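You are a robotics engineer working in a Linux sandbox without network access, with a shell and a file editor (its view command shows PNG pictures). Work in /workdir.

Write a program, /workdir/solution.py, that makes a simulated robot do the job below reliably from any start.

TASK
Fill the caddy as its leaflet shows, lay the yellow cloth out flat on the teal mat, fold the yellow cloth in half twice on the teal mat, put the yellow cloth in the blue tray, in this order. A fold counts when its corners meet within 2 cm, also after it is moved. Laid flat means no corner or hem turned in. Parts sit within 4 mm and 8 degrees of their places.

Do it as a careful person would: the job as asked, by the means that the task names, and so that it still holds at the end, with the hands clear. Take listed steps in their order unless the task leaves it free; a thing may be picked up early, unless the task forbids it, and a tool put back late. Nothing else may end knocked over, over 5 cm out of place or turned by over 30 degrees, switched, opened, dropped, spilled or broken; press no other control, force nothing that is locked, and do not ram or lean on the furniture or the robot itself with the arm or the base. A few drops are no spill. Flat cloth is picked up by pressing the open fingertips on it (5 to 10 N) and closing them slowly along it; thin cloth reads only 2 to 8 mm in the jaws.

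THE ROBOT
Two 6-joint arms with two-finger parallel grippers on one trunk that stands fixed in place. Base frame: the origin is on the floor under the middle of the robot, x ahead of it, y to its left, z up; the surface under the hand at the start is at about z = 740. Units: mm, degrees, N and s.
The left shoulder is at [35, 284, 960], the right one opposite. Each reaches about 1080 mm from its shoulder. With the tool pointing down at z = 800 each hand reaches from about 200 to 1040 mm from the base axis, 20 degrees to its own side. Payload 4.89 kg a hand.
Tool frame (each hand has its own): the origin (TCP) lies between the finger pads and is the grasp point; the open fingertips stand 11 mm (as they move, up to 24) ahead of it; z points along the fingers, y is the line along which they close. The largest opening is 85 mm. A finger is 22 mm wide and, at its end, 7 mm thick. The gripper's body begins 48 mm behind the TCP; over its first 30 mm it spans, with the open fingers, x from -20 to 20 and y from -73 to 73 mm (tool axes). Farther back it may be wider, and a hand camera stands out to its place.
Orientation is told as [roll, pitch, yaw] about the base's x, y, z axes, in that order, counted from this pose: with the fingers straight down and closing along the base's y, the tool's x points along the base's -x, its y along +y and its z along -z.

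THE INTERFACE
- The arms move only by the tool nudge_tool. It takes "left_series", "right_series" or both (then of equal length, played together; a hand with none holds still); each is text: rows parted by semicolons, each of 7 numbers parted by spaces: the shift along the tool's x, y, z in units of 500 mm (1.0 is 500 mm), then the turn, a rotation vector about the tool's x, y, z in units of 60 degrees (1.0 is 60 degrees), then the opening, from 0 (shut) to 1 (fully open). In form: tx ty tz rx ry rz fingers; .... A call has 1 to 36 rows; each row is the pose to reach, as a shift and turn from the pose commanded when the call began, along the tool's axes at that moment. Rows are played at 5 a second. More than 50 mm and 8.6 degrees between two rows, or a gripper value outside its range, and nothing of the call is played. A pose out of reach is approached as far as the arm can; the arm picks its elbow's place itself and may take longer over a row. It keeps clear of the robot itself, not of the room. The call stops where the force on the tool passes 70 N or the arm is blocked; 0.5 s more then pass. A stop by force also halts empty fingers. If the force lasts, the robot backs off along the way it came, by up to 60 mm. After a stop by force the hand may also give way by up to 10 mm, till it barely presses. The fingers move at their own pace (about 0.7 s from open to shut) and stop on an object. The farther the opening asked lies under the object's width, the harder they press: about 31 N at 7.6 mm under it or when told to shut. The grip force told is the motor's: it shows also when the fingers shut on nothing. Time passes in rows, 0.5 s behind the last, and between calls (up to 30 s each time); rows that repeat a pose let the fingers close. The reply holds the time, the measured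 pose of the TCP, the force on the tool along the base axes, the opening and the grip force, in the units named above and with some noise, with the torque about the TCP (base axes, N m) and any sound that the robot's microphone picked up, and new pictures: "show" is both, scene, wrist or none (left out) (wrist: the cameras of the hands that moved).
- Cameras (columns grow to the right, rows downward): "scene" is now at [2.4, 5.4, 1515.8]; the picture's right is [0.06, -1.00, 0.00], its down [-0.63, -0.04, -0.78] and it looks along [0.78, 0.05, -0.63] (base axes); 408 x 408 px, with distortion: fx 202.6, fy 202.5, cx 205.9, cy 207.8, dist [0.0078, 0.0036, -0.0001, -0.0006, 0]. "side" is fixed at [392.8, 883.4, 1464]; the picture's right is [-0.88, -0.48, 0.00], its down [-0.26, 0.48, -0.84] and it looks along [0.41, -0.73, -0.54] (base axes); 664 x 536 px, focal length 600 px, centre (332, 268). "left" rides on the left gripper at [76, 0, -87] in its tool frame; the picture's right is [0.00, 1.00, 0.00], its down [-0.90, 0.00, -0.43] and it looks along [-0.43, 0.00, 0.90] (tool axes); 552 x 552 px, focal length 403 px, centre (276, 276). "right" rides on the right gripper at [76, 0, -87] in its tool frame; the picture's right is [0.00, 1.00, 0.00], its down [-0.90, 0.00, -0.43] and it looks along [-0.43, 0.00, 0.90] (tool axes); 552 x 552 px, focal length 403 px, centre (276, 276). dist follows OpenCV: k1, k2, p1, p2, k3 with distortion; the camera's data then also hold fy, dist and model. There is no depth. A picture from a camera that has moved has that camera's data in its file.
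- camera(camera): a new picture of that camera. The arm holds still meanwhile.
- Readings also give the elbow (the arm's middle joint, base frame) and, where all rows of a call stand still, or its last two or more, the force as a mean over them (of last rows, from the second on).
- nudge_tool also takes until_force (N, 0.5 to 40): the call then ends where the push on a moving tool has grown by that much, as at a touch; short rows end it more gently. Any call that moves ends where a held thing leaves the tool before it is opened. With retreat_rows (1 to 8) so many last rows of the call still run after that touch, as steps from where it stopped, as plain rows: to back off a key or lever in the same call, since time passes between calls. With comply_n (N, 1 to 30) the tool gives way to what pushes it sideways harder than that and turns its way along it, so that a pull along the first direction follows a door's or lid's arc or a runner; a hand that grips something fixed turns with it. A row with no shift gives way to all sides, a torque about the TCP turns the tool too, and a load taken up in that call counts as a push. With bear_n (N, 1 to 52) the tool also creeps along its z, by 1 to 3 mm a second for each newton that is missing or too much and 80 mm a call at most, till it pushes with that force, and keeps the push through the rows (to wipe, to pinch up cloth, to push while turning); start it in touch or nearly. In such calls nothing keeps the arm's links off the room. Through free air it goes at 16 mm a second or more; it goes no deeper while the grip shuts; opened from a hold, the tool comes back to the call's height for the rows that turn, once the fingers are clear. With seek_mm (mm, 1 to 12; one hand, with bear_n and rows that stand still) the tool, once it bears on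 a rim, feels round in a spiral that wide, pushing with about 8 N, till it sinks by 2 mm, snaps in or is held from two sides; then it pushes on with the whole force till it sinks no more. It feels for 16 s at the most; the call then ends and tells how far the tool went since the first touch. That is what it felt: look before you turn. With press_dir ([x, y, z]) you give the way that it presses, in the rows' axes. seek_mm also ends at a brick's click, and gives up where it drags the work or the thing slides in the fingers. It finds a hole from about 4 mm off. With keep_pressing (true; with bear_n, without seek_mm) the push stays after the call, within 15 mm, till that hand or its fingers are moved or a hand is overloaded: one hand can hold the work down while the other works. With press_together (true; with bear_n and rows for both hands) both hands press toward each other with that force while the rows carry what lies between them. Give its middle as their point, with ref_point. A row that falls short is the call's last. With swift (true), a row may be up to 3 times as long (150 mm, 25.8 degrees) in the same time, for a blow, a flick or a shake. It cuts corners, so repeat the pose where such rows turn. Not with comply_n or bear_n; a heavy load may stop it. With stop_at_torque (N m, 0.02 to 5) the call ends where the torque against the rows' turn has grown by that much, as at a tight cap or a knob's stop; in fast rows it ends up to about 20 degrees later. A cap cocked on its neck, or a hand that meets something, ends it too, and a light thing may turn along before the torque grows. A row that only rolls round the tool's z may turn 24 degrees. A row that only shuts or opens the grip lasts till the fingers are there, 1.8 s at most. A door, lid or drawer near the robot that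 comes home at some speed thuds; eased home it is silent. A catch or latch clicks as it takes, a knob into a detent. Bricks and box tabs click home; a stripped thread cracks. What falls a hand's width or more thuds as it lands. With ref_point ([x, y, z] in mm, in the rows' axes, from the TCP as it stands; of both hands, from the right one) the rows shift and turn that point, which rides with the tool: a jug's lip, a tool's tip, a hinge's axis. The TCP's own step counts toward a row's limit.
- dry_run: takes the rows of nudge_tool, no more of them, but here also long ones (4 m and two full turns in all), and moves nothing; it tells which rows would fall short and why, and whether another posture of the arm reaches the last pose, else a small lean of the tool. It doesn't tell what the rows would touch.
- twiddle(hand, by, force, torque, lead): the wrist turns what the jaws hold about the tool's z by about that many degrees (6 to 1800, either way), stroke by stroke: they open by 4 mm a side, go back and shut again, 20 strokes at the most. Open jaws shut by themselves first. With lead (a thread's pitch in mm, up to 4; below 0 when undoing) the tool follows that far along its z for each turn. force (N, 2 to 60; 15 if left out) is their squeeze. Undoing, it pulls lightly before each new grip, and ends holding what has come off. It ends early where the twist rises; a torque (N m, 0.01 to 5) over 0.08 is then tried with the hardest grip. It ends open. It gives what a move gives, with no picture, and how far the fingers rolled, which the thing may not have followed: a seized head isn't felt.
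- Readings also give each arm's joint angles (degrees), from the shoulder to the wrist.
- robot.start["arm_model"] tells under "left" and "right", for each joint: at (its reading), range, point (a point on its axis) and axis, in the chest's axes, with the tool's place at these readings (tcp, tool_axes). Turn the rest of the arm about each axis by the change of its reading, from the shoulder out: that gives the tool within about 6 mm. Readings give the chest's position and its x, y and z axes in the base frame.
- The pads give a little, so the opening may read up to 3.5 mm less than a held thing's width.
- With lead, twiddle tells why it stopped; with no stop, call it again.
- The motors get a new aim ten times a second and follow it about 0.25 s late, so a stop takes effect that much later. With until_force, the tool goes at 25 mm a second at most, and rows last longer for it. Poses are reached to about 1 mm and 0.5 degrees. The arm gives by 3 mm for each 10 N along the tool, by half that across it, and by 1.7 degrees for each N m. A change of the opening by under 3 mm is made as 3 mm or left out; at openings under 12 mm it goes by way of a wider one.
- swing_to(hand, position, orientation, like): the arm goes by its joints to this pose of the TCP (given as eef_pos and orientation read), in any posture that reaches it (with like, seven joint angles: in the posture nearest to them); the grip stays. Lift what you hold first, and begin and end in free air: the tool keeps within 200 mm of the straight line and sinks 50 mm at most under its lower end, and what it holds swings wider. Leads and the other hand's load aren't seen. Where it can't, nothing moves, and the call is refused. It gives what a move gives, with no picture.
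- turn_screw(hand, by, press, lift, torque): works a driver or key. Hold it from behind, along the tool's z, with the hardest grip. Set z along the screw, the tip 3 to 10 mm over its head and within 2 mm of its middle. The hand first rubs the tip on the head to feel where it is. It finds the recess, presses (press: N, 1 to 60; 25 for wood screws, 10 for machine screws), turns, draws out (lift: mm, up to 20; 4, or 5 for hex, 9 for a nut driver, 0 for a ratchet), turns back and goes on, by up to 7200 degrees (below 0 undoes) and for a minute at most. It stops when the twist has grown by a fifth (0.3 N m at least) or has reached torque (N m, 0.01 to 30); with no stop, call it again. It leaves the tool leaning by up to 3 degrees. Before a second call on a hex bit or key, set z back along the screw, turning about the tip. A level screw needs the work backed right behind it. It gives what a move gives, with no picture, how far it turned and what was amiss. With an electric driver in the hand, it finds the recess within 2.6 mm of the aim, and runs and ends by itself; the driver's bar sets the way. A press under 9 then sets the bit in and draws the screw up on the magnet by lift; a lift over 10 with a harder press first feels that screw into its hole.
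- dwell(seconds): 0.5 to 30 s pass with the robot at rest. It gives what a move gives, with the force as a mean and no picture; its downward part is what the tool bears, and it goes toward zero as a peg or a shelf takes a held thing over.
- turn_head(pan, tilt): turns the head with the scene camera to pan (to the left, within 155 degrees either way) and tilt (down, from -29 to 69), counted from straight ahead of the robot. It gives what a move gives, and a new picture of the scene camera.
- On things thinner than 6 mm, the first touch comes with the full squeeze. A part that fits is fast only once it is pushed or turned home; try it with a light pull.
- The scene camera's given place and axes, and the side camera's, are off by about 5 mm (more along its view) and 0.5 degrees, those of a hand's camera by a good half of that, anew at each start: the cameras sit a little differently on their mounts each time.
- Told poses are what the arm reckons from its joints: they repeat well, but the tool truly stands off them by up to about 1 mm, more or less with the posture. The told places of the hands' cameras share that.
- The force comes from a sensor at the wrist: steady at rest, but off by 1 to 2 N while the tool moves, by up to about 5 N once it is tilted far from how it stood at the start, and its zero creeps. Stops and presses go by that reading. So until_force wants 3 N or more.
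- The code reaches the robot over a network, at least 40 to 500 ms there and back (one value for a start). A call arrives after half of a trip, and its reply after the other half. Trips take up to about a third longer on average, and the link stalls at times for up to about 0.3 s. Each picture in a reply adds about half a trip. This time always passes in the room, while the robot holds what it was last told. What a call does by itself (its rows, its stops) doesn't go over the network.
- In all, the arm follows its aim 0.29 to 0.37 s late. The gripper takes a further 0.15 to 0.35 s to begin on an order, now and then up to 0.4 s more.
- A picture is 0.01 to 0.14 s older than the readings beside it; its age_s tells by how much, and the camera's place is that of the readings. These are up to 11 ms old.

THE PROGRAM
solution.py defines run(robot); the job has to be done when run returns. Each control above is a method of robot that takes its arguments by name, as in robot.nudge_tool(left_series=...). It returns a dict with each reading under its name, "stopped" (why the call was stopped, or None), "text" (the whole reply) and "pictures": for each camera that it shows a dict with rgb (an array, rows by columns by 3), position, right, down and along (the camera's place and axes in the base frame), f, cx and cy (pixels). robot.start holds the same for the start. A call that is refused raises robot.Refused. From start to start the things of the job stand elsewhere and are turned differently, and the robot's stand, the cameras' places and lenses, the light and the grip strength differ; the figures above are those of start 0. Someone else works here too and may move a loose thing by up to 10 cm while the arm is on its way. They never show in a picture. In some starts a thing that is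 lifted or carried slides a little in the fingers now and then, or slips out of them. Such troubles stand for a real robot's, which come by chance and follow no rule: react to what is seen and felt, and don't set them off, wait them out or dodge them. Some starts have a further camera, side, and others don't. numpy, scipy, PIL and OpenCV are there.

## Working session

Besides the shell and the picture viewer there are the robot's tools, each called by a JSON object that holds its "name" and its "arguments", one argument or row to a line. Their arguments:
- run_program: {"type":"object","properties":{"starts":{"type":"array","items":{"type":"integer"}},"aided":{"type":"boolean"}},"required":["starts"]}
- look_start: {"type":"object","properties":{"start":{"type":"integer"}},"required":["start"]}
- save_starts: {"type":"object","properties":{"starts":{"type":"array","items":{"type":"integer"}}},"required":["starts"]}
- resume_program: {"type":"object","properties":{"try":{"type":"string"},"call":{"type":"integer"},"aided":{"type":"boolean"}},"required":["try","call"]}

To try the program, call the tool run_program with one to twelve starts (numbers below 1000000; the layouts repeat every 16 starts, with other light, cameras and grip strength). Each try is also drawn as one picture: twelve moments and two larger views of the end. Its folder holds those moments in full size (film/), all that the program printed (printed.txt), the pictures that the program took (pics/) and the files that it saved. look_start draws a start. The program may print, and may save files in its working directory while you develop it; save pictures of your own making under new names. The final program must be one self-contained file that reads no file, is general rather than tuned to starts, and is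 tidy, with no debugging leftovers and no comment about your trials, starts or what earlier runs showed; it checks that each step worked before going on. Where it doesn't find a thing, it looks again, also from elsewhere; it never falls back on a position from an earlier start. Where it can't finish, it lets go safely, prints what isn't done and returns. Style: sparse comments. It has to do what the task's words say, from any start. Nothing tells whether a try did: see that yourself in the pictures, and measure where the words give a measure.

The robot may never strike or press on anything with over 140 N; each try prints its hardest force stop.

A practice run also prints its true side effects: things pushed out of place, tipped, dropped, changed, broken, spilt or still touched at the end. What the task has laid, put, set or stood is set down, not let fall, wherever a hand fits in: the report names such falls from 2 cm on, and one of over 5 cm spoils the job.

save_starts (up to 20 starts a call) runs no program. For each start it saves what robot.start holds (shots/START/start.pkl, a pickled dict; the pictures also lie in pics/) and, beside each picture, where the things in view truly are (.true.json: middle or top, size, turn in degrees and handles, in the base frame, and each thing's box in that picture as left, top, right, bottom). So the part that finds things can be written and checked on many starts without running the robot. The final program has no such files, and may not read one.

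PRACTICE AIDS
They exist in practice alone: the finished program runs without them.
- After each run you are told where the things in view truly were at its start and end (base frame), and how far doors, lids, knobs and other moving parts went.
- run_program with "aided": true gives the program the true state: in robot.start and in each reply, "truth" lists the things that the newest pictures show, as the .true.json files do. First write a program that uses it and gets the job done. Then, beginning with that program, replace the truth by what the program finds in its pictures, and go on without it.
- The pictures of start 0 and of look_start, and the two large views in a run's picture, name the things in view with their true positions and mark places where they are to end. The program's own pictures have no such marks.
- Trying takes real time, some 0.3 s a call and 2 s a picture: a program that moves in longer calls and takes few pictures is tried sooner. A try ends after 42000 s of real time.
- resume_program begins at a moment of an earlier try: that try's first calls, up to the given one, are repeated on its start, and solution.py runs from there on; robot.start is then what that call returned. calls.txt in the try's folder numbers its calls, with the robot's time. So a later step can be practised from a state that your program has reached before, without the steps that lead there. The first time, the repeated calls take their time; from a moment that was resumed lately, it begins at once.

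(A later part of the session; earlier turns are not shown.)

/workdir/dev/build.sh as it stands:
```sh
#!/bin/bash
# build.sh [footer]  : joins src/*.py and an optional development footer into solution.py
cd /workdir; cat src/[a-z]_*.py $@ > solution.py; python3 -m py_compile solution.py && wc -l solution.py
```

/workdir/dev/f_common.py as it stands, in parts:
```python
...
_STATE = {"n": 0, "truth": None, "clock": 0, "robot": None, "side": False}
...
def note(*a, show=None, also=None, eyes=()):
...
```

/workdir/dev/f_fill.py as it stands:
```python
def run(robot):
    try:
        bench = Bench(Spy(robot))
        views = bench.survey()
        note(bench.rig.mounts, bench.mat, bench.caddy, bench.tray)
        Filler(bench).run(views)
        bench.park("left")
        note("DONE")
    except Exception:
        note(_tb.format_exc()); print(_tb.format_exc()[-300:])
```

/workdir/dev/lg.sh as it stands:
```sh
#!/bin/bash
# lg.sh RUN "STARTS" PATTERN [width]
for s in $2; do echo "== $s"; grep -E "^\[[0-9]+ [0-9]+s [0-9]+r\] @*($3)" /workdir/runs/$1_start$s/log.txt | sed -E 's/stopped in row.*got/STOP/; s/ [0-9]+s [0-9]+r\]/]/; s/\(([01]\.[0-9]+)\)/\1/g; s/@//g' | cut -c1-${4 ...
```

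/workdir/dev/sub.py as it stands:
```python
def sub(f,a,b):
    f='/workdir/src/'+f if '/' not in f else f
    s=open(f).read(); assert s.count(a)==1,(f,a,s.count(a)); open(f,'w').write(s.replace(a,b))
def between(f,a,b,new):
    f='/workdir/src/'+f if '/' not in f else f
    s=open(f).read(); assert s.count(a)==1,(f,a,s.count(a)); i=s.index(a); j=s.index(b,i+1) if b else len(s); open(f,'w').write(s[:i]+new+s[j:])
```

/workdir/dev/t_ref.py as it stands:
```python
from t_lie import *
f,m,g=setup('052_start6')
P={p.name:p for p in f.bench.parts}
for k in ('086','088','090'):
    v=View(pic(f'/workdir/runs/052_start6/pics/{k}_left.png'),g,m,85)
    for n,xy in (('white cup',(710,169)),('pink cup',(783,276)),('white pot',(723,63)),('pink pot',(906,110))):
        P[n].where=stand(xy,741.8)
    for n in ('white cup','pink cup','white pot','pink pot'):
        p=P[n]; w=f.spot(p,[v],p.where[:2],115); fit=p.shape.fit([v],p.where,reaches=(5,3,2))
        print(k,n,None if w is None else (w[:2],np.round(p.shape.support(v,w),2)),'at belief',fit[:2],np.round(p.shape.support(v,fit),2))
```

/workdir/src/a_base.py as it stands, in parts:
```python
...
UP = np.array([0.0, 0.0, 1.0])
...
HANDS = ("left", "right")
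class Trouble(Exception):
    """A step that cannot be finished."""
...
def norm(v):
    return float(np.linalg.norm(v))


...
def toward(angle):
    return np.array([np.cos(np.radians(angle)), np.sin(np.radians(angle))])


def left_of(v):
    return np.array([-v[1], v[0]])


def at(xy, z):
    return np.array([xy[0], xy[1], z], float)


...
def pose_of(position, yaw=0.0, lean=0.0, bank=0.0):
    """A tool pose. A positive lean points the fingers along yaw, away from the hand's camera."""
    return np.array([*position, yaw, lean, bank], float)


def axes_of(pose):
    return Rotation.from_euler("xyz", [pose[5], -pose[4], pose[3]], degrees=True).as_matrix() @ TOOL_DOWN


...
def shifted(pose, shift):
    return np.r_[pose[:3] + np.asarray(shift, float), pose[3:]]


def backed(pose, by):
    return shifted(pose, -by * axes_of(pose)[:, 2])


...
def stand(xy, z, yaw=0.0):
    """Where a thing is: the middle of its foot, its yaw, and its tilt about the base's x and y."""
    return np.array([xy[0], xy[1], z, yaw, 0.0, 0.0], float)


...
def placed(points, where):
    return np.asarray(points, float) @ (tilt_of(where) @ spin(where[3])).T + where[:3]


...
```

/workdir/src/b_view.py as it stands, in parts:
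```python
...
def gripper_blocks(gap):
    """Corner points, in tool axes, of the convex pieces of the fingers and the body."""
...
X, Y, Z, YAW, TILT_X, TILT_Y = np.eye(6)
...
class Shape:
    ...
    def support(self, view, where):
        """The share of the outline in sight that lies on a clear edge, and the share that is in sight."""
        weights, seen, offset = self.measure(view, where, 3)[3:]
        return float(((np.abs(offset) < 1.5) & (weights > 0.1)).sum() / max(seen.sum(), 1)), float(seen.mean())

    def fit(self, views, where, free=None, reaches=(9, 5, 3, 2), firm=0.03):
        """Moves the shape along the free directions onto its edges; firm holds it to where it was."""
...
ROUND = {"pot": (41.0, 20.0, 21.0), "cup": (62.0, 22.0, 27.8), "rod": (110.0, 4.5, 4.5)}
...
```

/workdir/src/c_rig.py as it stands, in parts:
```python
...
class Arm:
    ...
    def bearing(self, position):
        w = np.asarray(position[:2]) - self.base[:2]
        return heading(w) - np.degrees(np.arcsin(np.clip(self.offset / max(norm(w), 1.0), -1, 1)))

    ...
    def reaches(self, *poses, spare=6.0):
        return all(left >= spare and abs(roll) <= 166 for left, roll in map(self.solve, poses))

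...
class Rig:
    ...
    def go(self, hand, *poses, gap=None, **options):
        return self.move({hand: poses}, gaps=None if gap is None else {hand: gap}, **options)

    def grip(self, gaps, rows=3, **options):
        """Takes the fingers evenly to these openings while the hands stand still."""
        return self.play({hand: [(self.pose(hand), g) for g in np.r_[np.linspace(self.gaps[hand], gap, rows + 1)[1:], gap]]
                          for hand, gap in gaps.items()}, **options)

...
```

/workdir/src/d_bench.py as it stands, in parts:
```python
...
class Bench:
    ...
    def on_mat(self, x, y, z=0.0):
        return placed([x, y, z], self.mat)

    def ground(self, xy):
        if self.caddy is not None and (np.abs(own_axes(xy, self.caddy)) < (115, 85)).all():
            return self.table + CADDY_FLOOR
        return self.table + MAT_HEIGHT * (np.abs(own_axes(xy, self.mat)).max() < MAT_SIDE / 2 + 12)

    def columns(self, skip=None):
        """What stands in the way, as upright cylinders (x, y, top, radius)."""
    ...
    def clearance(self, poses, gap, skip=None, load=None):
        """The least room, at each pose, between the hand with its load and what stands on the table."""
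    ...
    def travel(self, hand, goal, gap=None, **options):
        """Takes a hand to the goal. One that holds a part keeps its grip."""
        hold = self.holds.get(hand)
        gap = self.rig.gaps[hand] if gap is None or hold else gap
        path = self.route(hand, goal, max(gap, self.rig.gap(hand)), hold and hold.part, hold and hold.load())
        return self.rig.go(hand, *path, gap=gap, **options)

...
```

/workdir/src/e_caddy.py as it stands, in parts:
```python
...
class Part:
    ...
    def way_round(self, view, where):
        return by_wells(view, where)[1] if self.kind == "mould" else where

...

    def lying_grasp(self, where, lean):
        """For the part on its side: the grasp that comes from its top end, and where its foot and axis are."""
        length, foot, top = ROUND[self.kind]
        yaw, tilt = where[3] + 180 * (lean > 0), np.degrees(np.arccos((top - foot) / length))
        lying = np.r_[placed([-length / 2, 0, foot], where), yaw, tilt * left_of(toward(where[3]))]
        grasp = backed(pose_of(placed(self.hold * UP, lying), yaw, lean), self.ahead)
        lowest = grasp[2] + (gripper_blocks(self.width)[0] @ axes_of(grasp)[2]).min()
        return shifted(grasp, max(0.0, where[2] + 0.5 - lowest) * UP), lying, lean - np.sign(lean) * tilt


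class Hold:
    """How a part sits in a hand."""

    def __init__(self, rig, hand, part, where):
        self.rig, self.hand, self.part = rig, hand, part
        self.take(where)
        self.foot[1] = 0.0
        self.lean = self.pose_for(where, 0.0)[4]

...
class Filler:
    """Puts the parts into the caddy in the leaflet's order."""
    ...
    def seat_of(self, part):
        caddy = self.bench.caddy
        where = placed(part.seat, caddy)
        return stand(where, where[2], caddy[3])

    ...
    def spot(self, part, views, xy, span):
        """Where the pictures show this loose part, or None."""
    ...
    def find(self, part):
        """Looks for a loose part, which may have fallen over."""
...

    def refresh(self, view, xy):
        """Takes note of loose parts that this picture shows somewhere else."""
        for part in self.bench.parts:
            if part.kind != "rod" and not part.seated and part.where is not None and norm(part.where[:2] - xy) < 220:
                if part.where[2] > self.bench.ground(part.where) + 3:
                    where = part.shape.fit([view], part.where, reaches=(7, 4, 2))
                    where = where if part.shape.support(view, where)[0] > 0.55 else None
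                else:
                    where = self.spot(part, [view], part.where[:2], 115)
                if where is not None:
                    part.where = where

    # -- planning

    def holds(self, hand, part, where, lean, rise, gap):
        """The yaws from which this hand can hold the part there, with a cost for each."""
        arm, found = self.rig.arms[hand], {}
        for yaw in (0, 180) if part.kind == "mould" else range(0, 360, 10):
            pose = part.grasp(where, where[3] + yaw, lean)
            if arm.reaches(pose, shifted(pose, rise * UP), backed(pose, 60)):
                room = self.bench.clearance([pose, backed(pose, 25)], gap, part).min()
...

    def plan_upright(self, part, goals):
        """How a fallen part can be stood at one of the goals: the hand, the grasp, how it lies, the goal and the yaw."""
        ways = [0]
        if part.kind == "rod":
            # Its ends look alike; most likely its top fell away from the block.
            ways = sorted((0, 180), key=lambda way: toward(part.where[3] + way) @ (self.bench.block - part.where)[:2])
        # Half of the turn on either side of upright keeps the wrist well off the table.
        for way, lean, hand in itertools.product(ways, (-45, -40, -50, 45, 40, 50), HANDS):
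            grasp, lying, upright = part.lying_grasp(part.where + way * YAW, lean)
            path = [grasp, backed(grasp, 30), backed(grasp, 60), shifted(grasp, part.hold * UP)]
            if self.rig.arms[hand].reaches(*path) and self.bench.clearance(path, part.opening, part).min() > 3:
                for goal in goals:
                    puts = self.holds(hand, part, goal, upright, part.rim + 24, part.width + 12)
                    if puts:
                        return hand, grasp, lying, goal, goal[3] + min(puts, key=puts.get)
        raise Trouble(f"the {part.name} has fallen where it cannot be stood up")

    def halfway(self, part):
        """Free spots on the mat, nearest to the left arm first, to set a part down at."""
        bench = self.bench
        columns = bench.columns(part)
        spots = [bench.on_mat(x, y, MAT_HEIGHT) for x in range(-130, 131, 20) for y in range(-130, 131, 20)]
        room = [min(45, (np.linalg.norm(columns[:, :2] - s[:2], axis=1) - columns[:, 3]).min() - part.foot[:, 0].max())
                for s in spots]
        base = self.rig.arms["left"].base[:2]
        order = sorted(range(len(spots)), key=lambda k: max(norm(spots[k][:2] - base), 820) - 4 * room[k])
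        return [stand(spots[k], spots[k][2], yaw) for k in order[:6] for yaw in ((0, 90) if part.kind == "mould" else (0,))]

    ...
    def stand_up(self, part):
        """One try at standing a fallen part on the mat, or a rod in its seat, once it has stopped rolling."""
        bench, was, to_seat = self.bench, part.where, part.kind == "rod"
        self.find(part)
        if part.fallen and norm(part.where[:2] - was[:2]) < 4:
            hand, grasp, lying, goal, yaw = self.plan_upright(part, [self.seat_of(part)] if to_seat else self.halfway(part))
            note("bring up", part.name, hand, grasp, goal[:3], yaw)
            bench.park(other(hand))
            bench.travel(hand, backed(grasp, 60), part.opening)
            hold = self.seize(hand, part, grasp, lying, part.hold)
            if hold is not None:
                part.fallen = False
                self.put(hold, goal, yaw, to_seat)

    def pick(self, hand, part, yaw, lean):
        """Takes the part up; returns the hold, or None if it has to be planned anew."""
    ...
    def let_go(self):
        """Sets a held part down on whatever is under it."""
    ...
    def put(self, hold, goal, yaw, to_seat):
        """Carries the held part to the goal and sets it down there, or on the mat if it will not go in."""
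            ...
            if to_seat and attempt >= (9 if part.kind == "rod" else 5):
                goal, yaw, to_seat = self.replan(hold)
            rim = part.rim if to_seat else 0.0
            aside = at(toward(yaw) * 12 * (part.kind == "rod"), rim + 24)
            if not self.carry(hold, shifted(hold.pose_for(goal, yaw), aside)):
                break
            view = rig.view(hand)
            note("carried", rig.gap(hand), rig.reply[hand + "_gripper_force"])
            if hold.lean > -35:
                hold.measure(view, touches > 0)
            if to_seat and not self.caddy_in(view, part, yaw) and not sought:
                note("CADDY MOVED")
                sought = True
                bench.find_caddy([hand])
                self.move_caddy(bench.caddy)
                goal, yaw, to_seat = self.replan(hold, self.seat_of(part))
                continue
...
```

```bash
cd /workdir && cp -r src dev/old/src_052 && cat dev/sub.py && PYTHONPATH=dev python3 - <<'E'
from sub import *
F='src/e_caddy.py'
between(F,'    def lying_grasp(self, where, lean):','class Hold:','''    def lying_grasp(self, where, way, lean):
        """For the part on its side: the grasp, where its foot and axis are, and the lean that stands it upright."""
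        length, foot, top = ROUND[self.kind]
        yaw, tilt = where[3] + way, np.degrees(np.arccos((top - foot) / length))
        lying = np.r_[placed([-length / 2, 0, foot], where), yaw, tilt * left_of(toward(where[3]))]
        grasp = backed(pose_of(placed(self.hold * UP, lying), yaw, lean), self.ahead)
        lowest = grasp[2] + (gripper_blocks(self.width)[0] @ axes_of(grasp)[2]).min()
        return shifted(grasp, max(0.0, where[2] + 0.5 - lowest) * UP), lying, lean + (-tilt if way else tilt)


''')
between(F,'    def refresh(self, view, xy):','    # -- planning','''    def refresh(self, view, xy):
        """Takes note of loose parts that this picture shows somewhere else."""
        for part in self.bench.parts:
            if part.kind == "rod" or part.seated or part.fallen or part.where is None or norm(part.where[:2] - xy) > 220:
                continue
            where = part.shape.fit([view], part.where, reaches=(7, 4, 2))
            stays = part.shape.support(view, where)[0]
            if part.where[2] > self.bench.ground(part.where) + 3:
                part.where = where if stays > 0.55 else part.where
                continue
            where = self.spot(part, [view], part.where[:2], 115)
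            if where is not None and (norm(where[:2] - part.where[:2]) < 12
                                      or part.shape.support(view, where)[0] > max(0.7, stays + 0.1)):
                part.where = where

''')
between(F,'    def plan_upright(self, part, goals):','    def halfway(self, part):','''    def can_take(self, hand, part, grasp):
        path = [grasp, backed(grasp, 30), backed(grasp, 60), shifted(grasp, part.hold * UP)]
        return self.rig.arms[hand].reaches(*path) and self.bench.clearance(path, part.opening, part).min() > 3

    def plan_upright(self, part, goals):
        """How a fallen part can be stood at one of the goals: the hand, the grasp, how it lies, the goal and the yaw."""
        ends = [0]
        if part.kind == "rod":
            # Its ends look alike; most likely its top fell away from the block.
            ends = sorted((0, 180), key=lambda end: toward(part.where[3] + end) @ (self.bench.block - part.where)[:2])
        # Half of the turn on either side of upright keeps the wrist well off the table.
        for end, lean, hand in itertools.product(ends, (-45, -40, -50, 45, 40, 50), HANDS):
            grasp, lying, upright = part.lying_grasp(part.where + end * YAW, 180 * (lean > 0), lean)
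            for goal in goals if self.can_take(hand, part, grasp) else ():
                puts = self.holds(hand, part, goal, upright, part.rim + 24, part.width + 12)
                if puts:
                    return hand, grasp, lying, goal, goal[3] + min(puts, key=puts.get)
        return None

    def plan_lying(self, part):
        """The same for laying it on a free spot with its top toward the robot."""
        goals = [spot + yaw * YAW for spot in self.halfway(part) for yaw in (180, 135, 225) if part.kind != "rod"]
        for lean, way, hand in itertools.product(self.LEANS, (0, 180), HANDS):
            grasp = part.lying_grasp(part.where, way, lean)[0]
            for goal in goals if self.can_take(hand, part, grasp) else ():
                if self.can_take(hand, part, part.lying_grasp(goal, way, lean)[0]):
                    return hand, grasp, part.where + way * YAW, goal, goal[3] + way
        raise Trouble(f"the {part.name} has fallen where it cannot be taken")

''')
sub(F,'''            hand, grasp, lying, goal, yaw = self.plan_upright(part, [self.seat_of(part)] if to_seat else self.halfway(part))
            note("bring up", part.name, hand, grasp, goal[:3], yaw)
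''','''            upright = self.plan_upright(part, [self.seat_of(part)] if to_seat else self.halfway(part))
            hand, grasp, lying, goal, yaw = upright or self.plan_lying(part)
            note("bring up", part.name, bool(upright), hand, grasp, goal[:4], yaw)
''')
sub(F,'''                part.fallen = False
                self.put(hold, goal, yaw, to_seat)''','''                part.fallen = not upright
                self.put(hold, goal, yaw, to_seat)''')
sub(F,'if hold.lean > -35:','if hold.lean > -35 and not part.fallen:')
E
git diff --stat 2>/dev/null | tail -1; diff dev/old/src_052/e_caddy.py src/e_caddy.py | head -120
```

```text
def sub(f,a,b):
    f='/workdir/src/'+f if '/' not in f else f
    s=open(f).read(); assert s.count(a)==1,(f,a,s.count(a)); open(f,'w').write(s.replace(a,b))
def between(f,a,b,new):
    f='/workdir/src/'+f if '/' not in f else f
    s=open(f).read(); assert s.count(a)==1,(f,a,s.count(a)); i=s.index(a); j=s.index(b,i+1) if b else len(s); open(f,'w').write(s[:i]+new+s[j:])
36,37c36,37
<     def lying_grasp(self, where, lean):
<         """For the part on its side: the grasp that comes from its top end, and where its foot and axis are."""
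---
>     def lying_grasp(self, where, way, lean):
>         """For the part on its side: the grasp, where its foot and axis are, and the lean that stands it upright."""
39c39
<         yaw, tilt = where[3] + 180 * (lean > 0), np.degrees(np.arccos((top - foot) / length))
---
>         yaw, tilt = where[3] + way, np.degrees(np.arccos((top - foot) / length))
43c43
<         return shifted(grasp, max(0.0, where[2] + 0.5 - lowest) * UP), lying, lean - np.sign(lean) * tilt
---
>         return shifted(grasp, max(0.0, where[2] + 0.5 - lowest) * UP), lying, lean + (-tilt if way else tilt)
230,237c230,240
<             if part.kind != "rod" and not part.seated and part.where is not None and norm(part.where[:2] - xy) < 220:
<                 if part.where[2] > self.bench.ground(part.where) + 3:
<                     where = part.shape.fit([view], part.where, reaches=(7, 4, 2))
<                     where = where if part.shape.support(view, where)[0] > 0.55 else None
<                 else:
<                     where = self.spot(part, [view], part.where[:2], 115)
<                 if where is not None:
<                     part.where = where
---
>             if part.kind == "rod" or part.seated or part.fallen or part.where is None or norm(part.where[:2] - xy) > 220:
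>                 continue
>             where = part.shape.fit([view], part.where, reaches=(7, 4, 2))
>             stays = part.shape.support(view, where)[0]
>             if part.where[2] > self.bench.ground(part.where) + 3:
>                 part.where = where if stays > 0.55 else part.where
>                 continue
>             where = self.spot(part, [view], part.where[:2], 115)
>             if where is not None and (norm(where[:2] - part.where[:2]) < 12
>                                       or part.shape.support(view, where)[0] > max(0.7, stays + 0.1)):
>                 part.where = where
268a272,275
>     def can_take(self, hand, part, grasp):
>         path = [grasp, backed(grasp, 30), backed(grasp, 60), shifted(grasp, part.hold * UP)]
>         return self.rig.arms[hand].reaches(*path) and self.bench.clearance(path, part.opening, part).min() > 3
> 
271c278
<         ways = [0]
---
>         ends = [0]
274c281
<             ways = sorted((0, 180), key=lambda way: toward(part.where[3] + way) @ (self.bench.block - part.where)[:2])
---
>             ends = sorted((0, 180), key=lambda end: toward(part.where[3] + end) @ (self.bench.block - part.where)[:2])
276,284c283,299
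<         for way, lean, hand in itertools.product(ways, (-45, -40, -50, 45, 40, 50), HANDS):
<             grasp, lying, upright = part.lying_grasp(part.where + way * YAW, lean)
<             path = [grasp, backed(grasp, 30), backed(grasp, 60), shifted(grasp, part.hold * UP)]
<             if self.rig.arms[hand].reaches(*path) and self.bench.clearance(path, part.opening, part).min() > 3:
<                 for goal in goals:
<                     puts = self.holds(hand, part, goal, upright, part.rim + 24, part.width + 12)
<                     if puts:
<                         return hand, grasp, lying, goal, goal[3] + min(puts, key=puts.get)
<         raise Trouble(f"the {part.name} has fallen where it cannot be stood up")
---
>         for end, lean, hand in itertools.product(ends, (-45, -40, -50, 45, 40, 50), HANDS):
>             grasp, lying, upright = part.lying_grasp(part.where + end * YAW, 180 * (lean > 0), lean)
>             for goal in goals if self.can_take(hand, part, grasp) else ():
>                 puts = self.holds(hand, part, goal, upright, part.rim + 24, part.width + 12)
>                 if puts:
>                     return hand, grasp, lying, goal, goal[3] + min(puts, key=puts.get)
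>         return None
> 
>     def plan_lying(self, part):
>         """The same for laying it on a free spot with its top toward the robot."""
>         goals = [spot + yaw * YAW for spot in self.halfway(part) for yaw in (180, 135, 225) if part.kind != "rod"]
>         for lean, way, hand in itertools.product(self.LEANS, (0, 180), HANDS):
>             grasp = part.lying_grasp(part.where, way, lean)[0]
>             for goal in goals if self.can_take(hand, part, grasp) else ():
>                 if self.can_take(hand, part, part.lying_grasp(goal, way, lean)[0]):
>                     return hand, grasp, part.where + way * YAW, goal, goal[3] + way
>         raise Trouble(f"the {part.name} has fallen where it cannot be taken")
325,326c340,342
<             hand, grasp, lying, goal, yaw = self.plan_upright(part, [self.seat_of(part)] if to_seat else self.halfway(part))
<             note("bring up", part.name, hand, grasp, goal[:3], yaw)
---
>             upright = self.plan_upright(part, [self.seat_of(part)] if to_seat else self.halfway(part))
>             hand, grasp, lying, goal, yaw = upright or self.plan_lying(part)
>             note("bring up", part.name, bool(upright), hand, grasp, goal[:4], yaw)
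331c347
<                 part.fallen = False
---
>                 part.fallen = not upright
406c422
<             if hold.lean > -35:
---
>             if hold.lean > -35 and not part.fallen:
```

```bash
cd /workdir && PYTHONPATH=dev python3 - <<'E'
from sub import *
F='src/e_caddy.py'
between(F,'            stays = part.shape.support(view, where)[0]','    # -- planning','''            stays, seen = part.shape.support(view, where)
            raised = part.where[2] > self.bench.ground(part.where) + 3
            if stays > (0.55 if raised else 0.85) and seen > 0.45:
                part.where = part.way_round(view, where)
            elif not raised:
                where = self.spot(part, [view], part.where[:2], 115)
                if where is not None and (norm(where[:2] - part.where[:2]) < 12
                                          or part.shape.support(view, where)[0] > max(0.7, stays + 0.1)):
                    part.where = where

''')
E
cat > dev/f_relay.py <<'E'
_bring = Filler.bring; _done = set(); _rng = np.random.default_rng(); _forced = set()
def _set_up(self, part):
    bench, rig = self.bench, self.rig
    if part.name not in _done and part.name in ("white pot", "white cup"):
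        _done.add(part.name)
        picks = self.holds("left", part, part.where, 42, 60, part.opening)
        if picks:
            hold = self.pick("left", part, part.where[3] + min(picks, key=picks.get), 42)
            for _ in range(300 if hold else 0):
                xy = bench.on_mat(*_rng.uniform((-60, -60), (100, 170)))[:2]; cols = bench.columns(part)
                pose = pose_of(at(xy, bench.table + 40), rig.arms["left"].bearing(xy) + _rng.uniform(-150, 150), -44)
                if (np.linalg.norm(cols[:, :2] - xy, axis=1) - cols[:, 3]).min() > 75 and rig.arms["left"].reaches(pose, backed(pose, 70), spare=20) and bench.clearance([pose, backed(pose, 50)], 75, part).min() > 10:
                    bench.travel("left", shifted(pose, 25 * UP), step=24); rig.go("left", pose, step=8); rig.grip({"left": 75}, rows=1); rig.go("left", backed(pose, 60))
                    del bench.holds["left"]; part.where = stand(xy, bench.ground(xy)); note("DROPPED", part.name, xy, pose[3]); self.find(part); return
            if hold: self.let_go()
            return
    _bring(self, part)
Filler.bring = _set_up
_up = Filler.plan_upright
def _plan(self, part, goals):
    if part.name not in _forced:
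        _forced.add(part.name); return None
    return _up(self, part, goals)
Filler.plan_upright = _plan
_find = Filler.find
def _found(self, part):
    _find(self, part); t = next((t for t in _STATE["truth"] if t["name"].startswith(part.colour) and part.kind in t["name"] and "block" not in t["name"]), None)
    note("truth", t and (t["centre"], t["tilt"], t["yaw"]))
Filler.find = _found
E
cd dev && python3 t_ref.py >/dev/null && python3 mock.py 0,6,11 | tail -8; cd .. && dev/build.sh dev/f_common.py dev/f_relay.py dev/f_fill.py && python3 -c "import solution"
```

```text
    roomright put_away:394/slip_out:204 7
slide [-48.   0.] 0; slide [-64.   0.] 0; slide [-60.   0.] 0; see 90 240; slide [-91.  -0.] 0; see 114 301; slide [-30.  12.] 90; see 139 369; slide [0. 0.] 180; slide [-92.   0.] 0; slide [-8. -0.] 0; 
start 11 -200.0 ok 191 509 6
    hands y_flat:293/take_hem:226/slide_hem:177/slide_to:184/slide:130 28
    hands flat:293/take_hem:208/hem_at_edge:189/watch_edge:84/watch:78 28
    hands fold:333/take_hem:208/hem_at_edge:189/watch_edge:84/watch:78 34
    roomleft fold_again:375/fold:355/sweep:175 6
    roomright put_away:394/slip_out:204 7
2193 solution.py
```

{"name": "run_program", "arguments": {
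  "starts": [3,6,9,14],
  "aided": true
}}

```text
start 3: the program ran to its end; ended at 391 s after 185 calls; force stops 0; side effects: none; picture: runs/053_start3/film.png
truly, at the start (base frame, mm): pouring caddy middle [857.0, 603.0, 762.0], turned 168.0 degrees; three-well mould middle [876.0, 88.0, 750.0], turned -162.0 degrees; pink silicone cup middle [886.0, 303.0, 773.0], turned 136.0 degrees; pink mica pot middle [726.0, 116.0, 762.0], turned -56.0 degrees; pink stirring rod middle [634.0, 433.0, 800.0], turned -1.0 degrees; white silicone cup middle [675.0, 349.0, 773.0], turned -83.0 degrees; white mica pot middle [735.0, 225.0, 762.0], turned 131.0 degrees; white stirring rod middle [635.0, 489.0, 800.0], turned -1.0 degrees; yellow cloth middle [959.0, -214.0, 761.0], its own corners [[880.0, -217.0, 741.0], [910.0, -323.0, 752.0], [971.0, -279.0, 795.0], [999.0, -83.0, 741.0]], 30% lying open; teal mat top [820.0, 150.0, 742.0], turned -90.0 degrees; pour tray top [730.0, -185.0, 744.0], turned -90.0 degrees; rod block middle [634.0, 461.0, 757.0], turned -91.0 degrees; blue tray middle [730.0, -185.0, 751.0], turned -90.0 degrees
truly, at the end (base frame, mm): pouring caddy middle [857.0, 603.0, 762.0], turned 168.0 degrees; three-well mould middle [867.0, 649.0, 760.0], turned 169.0 degrees; pink silicone cup middle [924.0, 546.0, 783.0], turned 154.0 degrees; pink mica pot middle [950.0, 631.0, 772.0], turned -28.0 degrees; pink stirring rod middle [870.0, 550.0, 807.0], turned 17.0 degrees; white silicone cup middle [771.0, 579.0, 783.0], turned -62.0 degrees; white mica pot middle [782.0, 667.0, 772.0], turned 118.0 degrees; white stirring rod middle [823.0, 559.0, 807.0], turned 8.0 degrees; yellow cloth middle [959.0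, -214.0, 761.0], its own corners [[880.0, -217.0, 741.0], [910.0, -323.0, 752.0], [971.0, -279.0, 795.0], [999.0, -83.0, 741.0]], 30% lying open; teal mat top [820.0, 150.0, 742.0], turned -90.0 degrees; pour tray top [730.0, -185.0, 744.0], turned -90.0 degrees; rod block middle [634.0, 461.0, 757.0], turned -91.0 degrees; blue tray middle [730.0, -185.0, 751.0], turned -90.0 degrees

start 6: the program ran to its end; ended at 479 s after 201 calls; force stops 0; side effects: none; picture: runs/053_start6/film.png
truly, at the start (base frame, mm): pouring caddy middle [906.0, 602.0, 762.0], turned -97.0 degrees; three-well mould middle [874.0, 244.0, 750.0], turned -80.0 degrees; pink silicone cup middle [783.0, 276.0, 773.0], turned 179.0 degrees; pink mica pot middle [906.0, 110.0, 762.0], turned -49.0 degrees; pink stirring rod middle [685.0, 500.0, 800.0], turned -28.0 degrees; white silicone cup middle [688.0, 347.0, 773.0], turned -108.0 degrees; white mica pot middle [723.0, 63.0, 762.0], turned -12.0 degrees; white stirring rod middle [712.0, 550.0, 800.0], turned -28.0 degrees; yellow cloth middle [959.0, -151.0, 762.0], its own corners [[894.0, -136.0, 741.0], [931.0, -242.0, 756.0], [1002.0, -158.0, 767.0], [1000.0, -22.0, 741.0]], 25% lying open; teal mat top [820.0, 200.0, 742.0], turned -90.0 degrees; pour tray top [730.0, -135.0, 744.0], turned -90.0 degrees; rod block middle [698.0, 525.0, 757.0], turned -118.0 degrees; blue tray middle [730.0, -135.0, 751.0], turned -90.0 degrees
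truly, at the end (base frame, mm): pouring caddy middle [906.0, 602.0, 762.0], turned -97.0 degrees; three-well mould middle [860.0, 607.0, 760.0], turned -97.0 degrees; pink silicone cup middle [957.0, 674.0, 783.0], turned -137.0 degrees; pink mica pot middle [870.0, 693.0, 772.0], turned 15.0 degrees; pink stirring rod middle [959.0, 620.0, 807.0], turned 105.0 degrees; white silicone cup middle [939.0, 520.0, 783.0], turned -82.0 degrees; white mica pot middle [849.0, 522.0, 772.0], turned 62.0 degrees; white stirring rod middle [953.0, 572.0, 807.0], turned 95.0 degrees; yellow cloth middle [959.0, -151.0, 762.0], its own corners [[894.0, -136.0, 741.0], [931.0, -242.0, 756.0], [1002.0, -158.0, 767.0], [1000.0, -22.0, 741.0]], 25% lying open; teal mat top [820.0, 200.0, 742.0], turned -90.0 degrees; pour tray top [730.0, -135.0, 744.0], turned -90.0 degrees; rod block middle [698.0, 525.0, 757.0], turned -118.0 degrees; blue tray middle [730.0, -135.0, 751.0], turned -90.0 degrees

start 9: the program ran to its end; ended at 500 s after 208 calls; force stops 0; side effects: none; picture: runs/053_start9/film.png
truly, at the start (base frame, mm): pouring caddy middle [871.0, 410.0, 762.0], turned 151.0 degrees; three-well mould middle [885.0, -43.0, 750.0], turned -154.0 degrees; pink silicone cup middle [823.0, 49.0, 773.0], turned -89.0 degrees; pink mica pot middle [836.0, 208.0, 762.0], turned -71.0 degrees; pink stirring rod middle [677.0, 318.0, 800.0], turned 17.0 degrees; white silicone cup middle [763.0, -40.0, 773.0], turned -80.0 degrees; white mica pot middle [896.0, 91.0, 762.0], turned 126.0 degrees; white stirring rod middle [661.0, 372.0, 800.0], turned 17.0 degrees; yellow cloth middle [960.0, -227.0, 759.0], its own corners [[908.0, -252.0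, 744.0], [992.0, -316.0, 742.0], [963.0, -274.0, 775.0], [976.0, -96.0, 741.0]], 27% lying open; teal mat top [820.0, 100.0, 742.0], turned -90.0 degrees; pour tray top [730.0, -235.0, 744.0], turned -90.0 degrees; rod block middle [669.0, 345.0, 757.0], turned -73.0 degrees; blue tray middle [730.0, -235.0, 751.0], turned -90.0 degrees
truly, at the end (base frame, mm): pouring caddy middle [871.0, 410.0, 762.0], turned 151.0 degrees; three-well mould middle [894.0, 452.0, 760.0], turned 151.0 degrees; pink silicone cup middle [918.0, 336.0, 783.0], turned -67.0 degrees; pink mica pot middle [969.0, 410.0, 772.0], turned -60.0 degrees; pink stirring rod middle [867.0, 355.0, 807.0], turned 28.0 degrees; white silicone cup middle [783.0, 411.0, 783.0], turned -52.0 degrees; white mica pot middle [818.0, 493.0, 772.0], turned 172.0 degrees; white stirring rod middle [825.0, 378.0, 807.0], turned 38.0 degrees; yellow cloth middle [960.0, -227.0, 759.0], its own corners [[908.0, -252.0, 744.0], [992.0, -316.0, 742.0], [963.0, -274.0, 775.0], [976.0, -96.0, 741.0]], 27% lying open; teal mat top [820.0, 100.0, 742.0], turned -90.0 degrees; pour tray top [730.0, -235.0, 744.0], turned -90.0 degrees; rod block middle [669.0, 345.0, 757.0], turned -73.0 degrees; blue tray middle [730.0, -235.0, 751.0], turned -90.0 degrees

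start 14: the program ran to its end; ended at 435 s after 203 calls; force stops 0; side effects: none; picture: runs/053_start14/film.png
truly, at the start (base frame, mm): pouring caddy middle [852.0, 527.0, 762.0], turned -167.0 degrees; three-well mould middle [892.0, 170.0, 750.0], turned 21.0 degrees; pink silicone cup middle [903.0, 333.0, 773.0], turned 5.0 degrees; pink mica pot middle [736.0, 61.0, 762.0], turned -141.0 degrees; pink stirring rod middle [666.0, 520.0, 800.0], turned -9.0 degrees; white silicone cup middle [732.0, 235.0, 773.0], turned -31.0 degrees; white mica pot middle [846.0, 250.0, 762.0], turned 179.0 degrees; white stirring rod middle [674.0, 576.0, 800.0], turned -9.0 degrees; yellow cloth middle [996.0, -112.0, 762.0], its own corners [[936.0, -151.0, 743.0], [1026.0, -217.0, 753.0], [964.0, -186.0, 774.0], [970.0, 19.0, 748.0]], 21% lying open; teal mat top [820.0, 200.0, 742.0], turned -90.0 degrees; pour tray top [730.0, -135.0, 744.0], turned -90.0 degrees; rod block middle [670.0, 548.0, 757.0], turned -99.0 degrees; blue tray middle [730.0, -135.0, 751.0], turned -90.0 degrees
truly, at the end (base frame, mm): pouring caddy middle [852.0, 527.0, 762.0], turned -167.0 degrees; three-well mould middle [842.0, 573.0, 760.0], turned -167.0 degrees; pink silicone cup middle [938.0, 503.0, 783.0], turned 16.0 degrees; pink mica pot middle [926.0, 591.0, 772.0], turned -98.0 degrees; pink stirring rod middle [887.0, 484.0, 807.0], turned 23.0 degrees; white silicone cup middle [785.0, 469.0, 783.0], turned -25.0 degrees; white mica pot middle [758.0, 554.0, 772.0], turned 122.0 degrees; white stirring rod middle [840.0, 473.0, 807.0], turned 33.0 degrees; yellow cloth middle [996.0, -112.0, 762.0], its own corners [[936.0, -151.0,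 743.0], [1026.0, -217.0, 753.0], [964.0, -186.0, 774.0], [970.0, 19.0, 748.0]], 21% lying open; teal mat top [820.0, 200.0, 742.0], turned -90.0 degrees; pour tray top [730.0, -135.0, 744.0], turned -90.0 degrees; rod block middle [670.0, 548.0, 757.0], turned -99.0 degrees; blue tray middle [730.0, -135.0, 751.0], turned -90.0 degrees
```

```bash
cd /workdir && bash dev/lg.sh 053 "3 6 9 14" 'DROPPED|found|bring up|LOST|truth' 130
```

```text
== 3
[41] found white cup False [674.7 351.2 741.8 0 ] | 
[41] truth [675.0, 349.0, 773.0], 4, -83.0) | 
[47] LOST [875.8 89.3 768.5 -162 0 0 ] | 
[49] found purple mould False [825.1 70.4 741.8 199.6] | 
[49] truth None | 
[72] DROPPED white pot [854.1 117.3] 73.71 | 
[74] found white pot True [835.7 111.5 741.8 75.6] | 
[74] truth [837.0, 111.0, 763.0], 88, 167.0) | 
[76] found white pot True [836.3 111.4 741.8 75.7] | 
[76] truth [837.0, 111.0, 763.0], 88, 167.0) | 
[76] bring up white pot False left [839.1 122.5 769.6 75.7 0 0 ] [689.9 19.6 741.8 180 ] 180.0 | 
[90] found white pot True [689.9 20 741.8 181.7] | 
[90] truth [689.0, 19.0, 763.0], 88, -89.0) | 
[90] bring up white pot True left [673.5 19.5 767.5 181.7 -45 0 ] [689.9 19.6 741.8 0 ] 340.0 | 
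[132] found white cup False [674.9 351.3 741.8 0 ] | 
[132] truth [675.0, 349.0, 773.0], 4, -83.0) | 
== 6
[50] DROPPED white pot [891.1 290.9] 88.74 | 
[52] found white pot True [890.9 289.2 742.1 88.4] | 
[52] truth [891.0, 288.0, 763.0], 88, 163.0) | 
[54] found white pot True [891 289.1 742.1 88.7] | 
[54] truth [891.0, 288.0, 763.0], 88, 163.0) | 
[54] bring up white pot False left [891.3 300.6 769.9 88.7 0 0 ] [690 69.9 742.1 180 ] 180.0 | 
[68] found white pot True [689.7 69.9 742.1 181.2] | 
[68] truth [689.0, 68.0, 763.0], 88, -104.0) | 
[68] bring up white pot True left [673.3 69.6 767.8 181.2 -45 0 ] [690 69.9 742.1 0 ] 340.0 | 
[117] DROPPED white cup [911.8 205.9] 84.37 | 
[119] found white cup True [910.4 179.1 742.1 83.6] | 
[119] truth [910.0, 179.0, 767.0], 84, -9.0) | 
[121] found white cup True [910.3 179.3 742.1 83.6] | 
[121] truth [910.0, 179.0, 767.0], 84, -9.0) | 
[121] bring up white cup False left [912.7 199.9 775.9 83.6 0 0 ] [690 69.9 742.1 180 ] 180.0 | 
[135] found white cup True [689.9 70.8 742.1 180.6] | 
[135] truth [688.0, 69.0, 767.0], 85, 88.0) | 
[135] bring up white cup True left [664.2 70.5 773.9 180.6 -45 0 ] [690 69.9 742.1 0 ] 340.0 | 
== 9
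[51] DROPPED white pot [892.6 128 ] 120.78 | 
[53] found white pot True [882.3 112.3 742.1 121.1] | 
[53] truth [883.0, 111.0, 763.0], 88, -135.0) | 
[55] found white pot True [882.5 112.1 742.1 120.9] | 
[55] truth [883.0, 111.0, 763.0], 88, -135.0) | 
[55] bring up white pot False left [876 122.9 769.7 300.9 9 0 ] [689.5 30.9 742.1 180 ] 360.0 | 
[68] found white pot True [691.2 32.5 742.1 181.9] | 
[68] truth [691.0, 31.0, 763.0], 88, -75.0) | 
[68] bring up white pot True left [674.8 32 767.8 181.9 -45 0 ] [689.5 30.9 742.1 0 ] 340.0 | 
[117] DROPPED white cup [820.2 159.9] 127.95 | 
[121] found white cup True [834.5 138.4 742.1 127.9] | 
[121] truth [834.0, 138.0, 767.0], 84, 41.0) | 
[125] found white cup True [833.4 138.3 742.1 129.6] | 
[125] truth [834.0, 138.0, 767.0], 84, 41.0) | 
[125] bring up white cup False left [820.2 154.3 775.9 129.6 0 0 ] [689.8 -29.1 742.1 180 ] 180.0 | 
[143] found white cup True [690 -28.1 742.1 181 ] | 
[143] truth [690.0, -29.0, 767.0], 85, 92.0) | 
[143] bring up white cup True left [664.3 -28.6 773.9 181 -45 0 ] [689.8 -29.1 742.1 0 ] 330.0 | 
== 14
[53] DROPPED white pot [870.2 227.9] -137.70 | 
[55] found white pot True [873.9 231.6 742 222.6] | 
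[55] truth [874.0, 231.0, 763.0], 88, -47.0) | 
[57] found white pot True [873.9 231.6 742 222.5] | 
[57] truth [874.0, 231.0, 763.0], 88, -47.0) | 
[57] bring up white pot False left [865.4 223.9 769.8 222.5 0 0 ] [690.2 149.5 742 135 ] 135.0 | 
[71] found white pot True [690 149.5 742 134.9] | 
[71] truth [690.0, 150.0, 763.0], 88, -134.0) | 
[71] bring up white pot True left [678.4 161.2 767.7 134.9 -45 0 ] [690.2 149.5 742 0 ] 350.0 | 
[119] DROPPED white cup [799.8 271.3] 93.98 | 
[121] found white cup True [797.2 245.4 742 93 ] | 
[121] truth [797.0, 247.0, 767.0], 84, 11.0) | 
[123] found white cup True [797.5 246.3 742 93 ] | 
[123] truth [797.0, 247.0, 767.0], 84, 11.0) | 
[123] bring up white cup False left [796.4 267 775.9 93 0 0 ] [690.2 69.5 742 180 ] 180.0 | 
[137] found white cup True [690.8 69.7 742 178.6] | 
[137] truth [689.0, 70.0, 766.0], 85, 96.0) | 
[137] bring up white cup True left [665 70.3 773.8 178.6 -45 0 ] [690.2 69.5 742 0 ] 340.0 | 
```

```bash
cd /workdir && dev/build.sh dev/f_common.py dev/f_all.py && python3 -c "import solution" && cp solution.py dev/old/sol_054.py && cat dev/f_all.py | head -30
```

```text
2170 solution.py
_run, _Bench, _fill, _let = run, Bench.__init__, Filler.run, Filler.let_go
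def _filled(self, views):
    b = self.bench; note(b.rig.mounts, b.mat, b.caddy, b.tray, b.edge)
    _fill(self, views); save_state(b); note("FILLED")
def _let_go(self):
    note(_tb.format_exc()); _let(self)
Filler.run, Filler.let_go = _filled, _let_go
def run(robot):
    _STATE["cap"] = CAP
    try:
        _run(Spy(robot)); note("DONE")
    except Late:
        note("LATE")
    except Exception:
        note(_tb.format_exc()); print(_tb.format_exc()[-200:])
CAP = 30000
```

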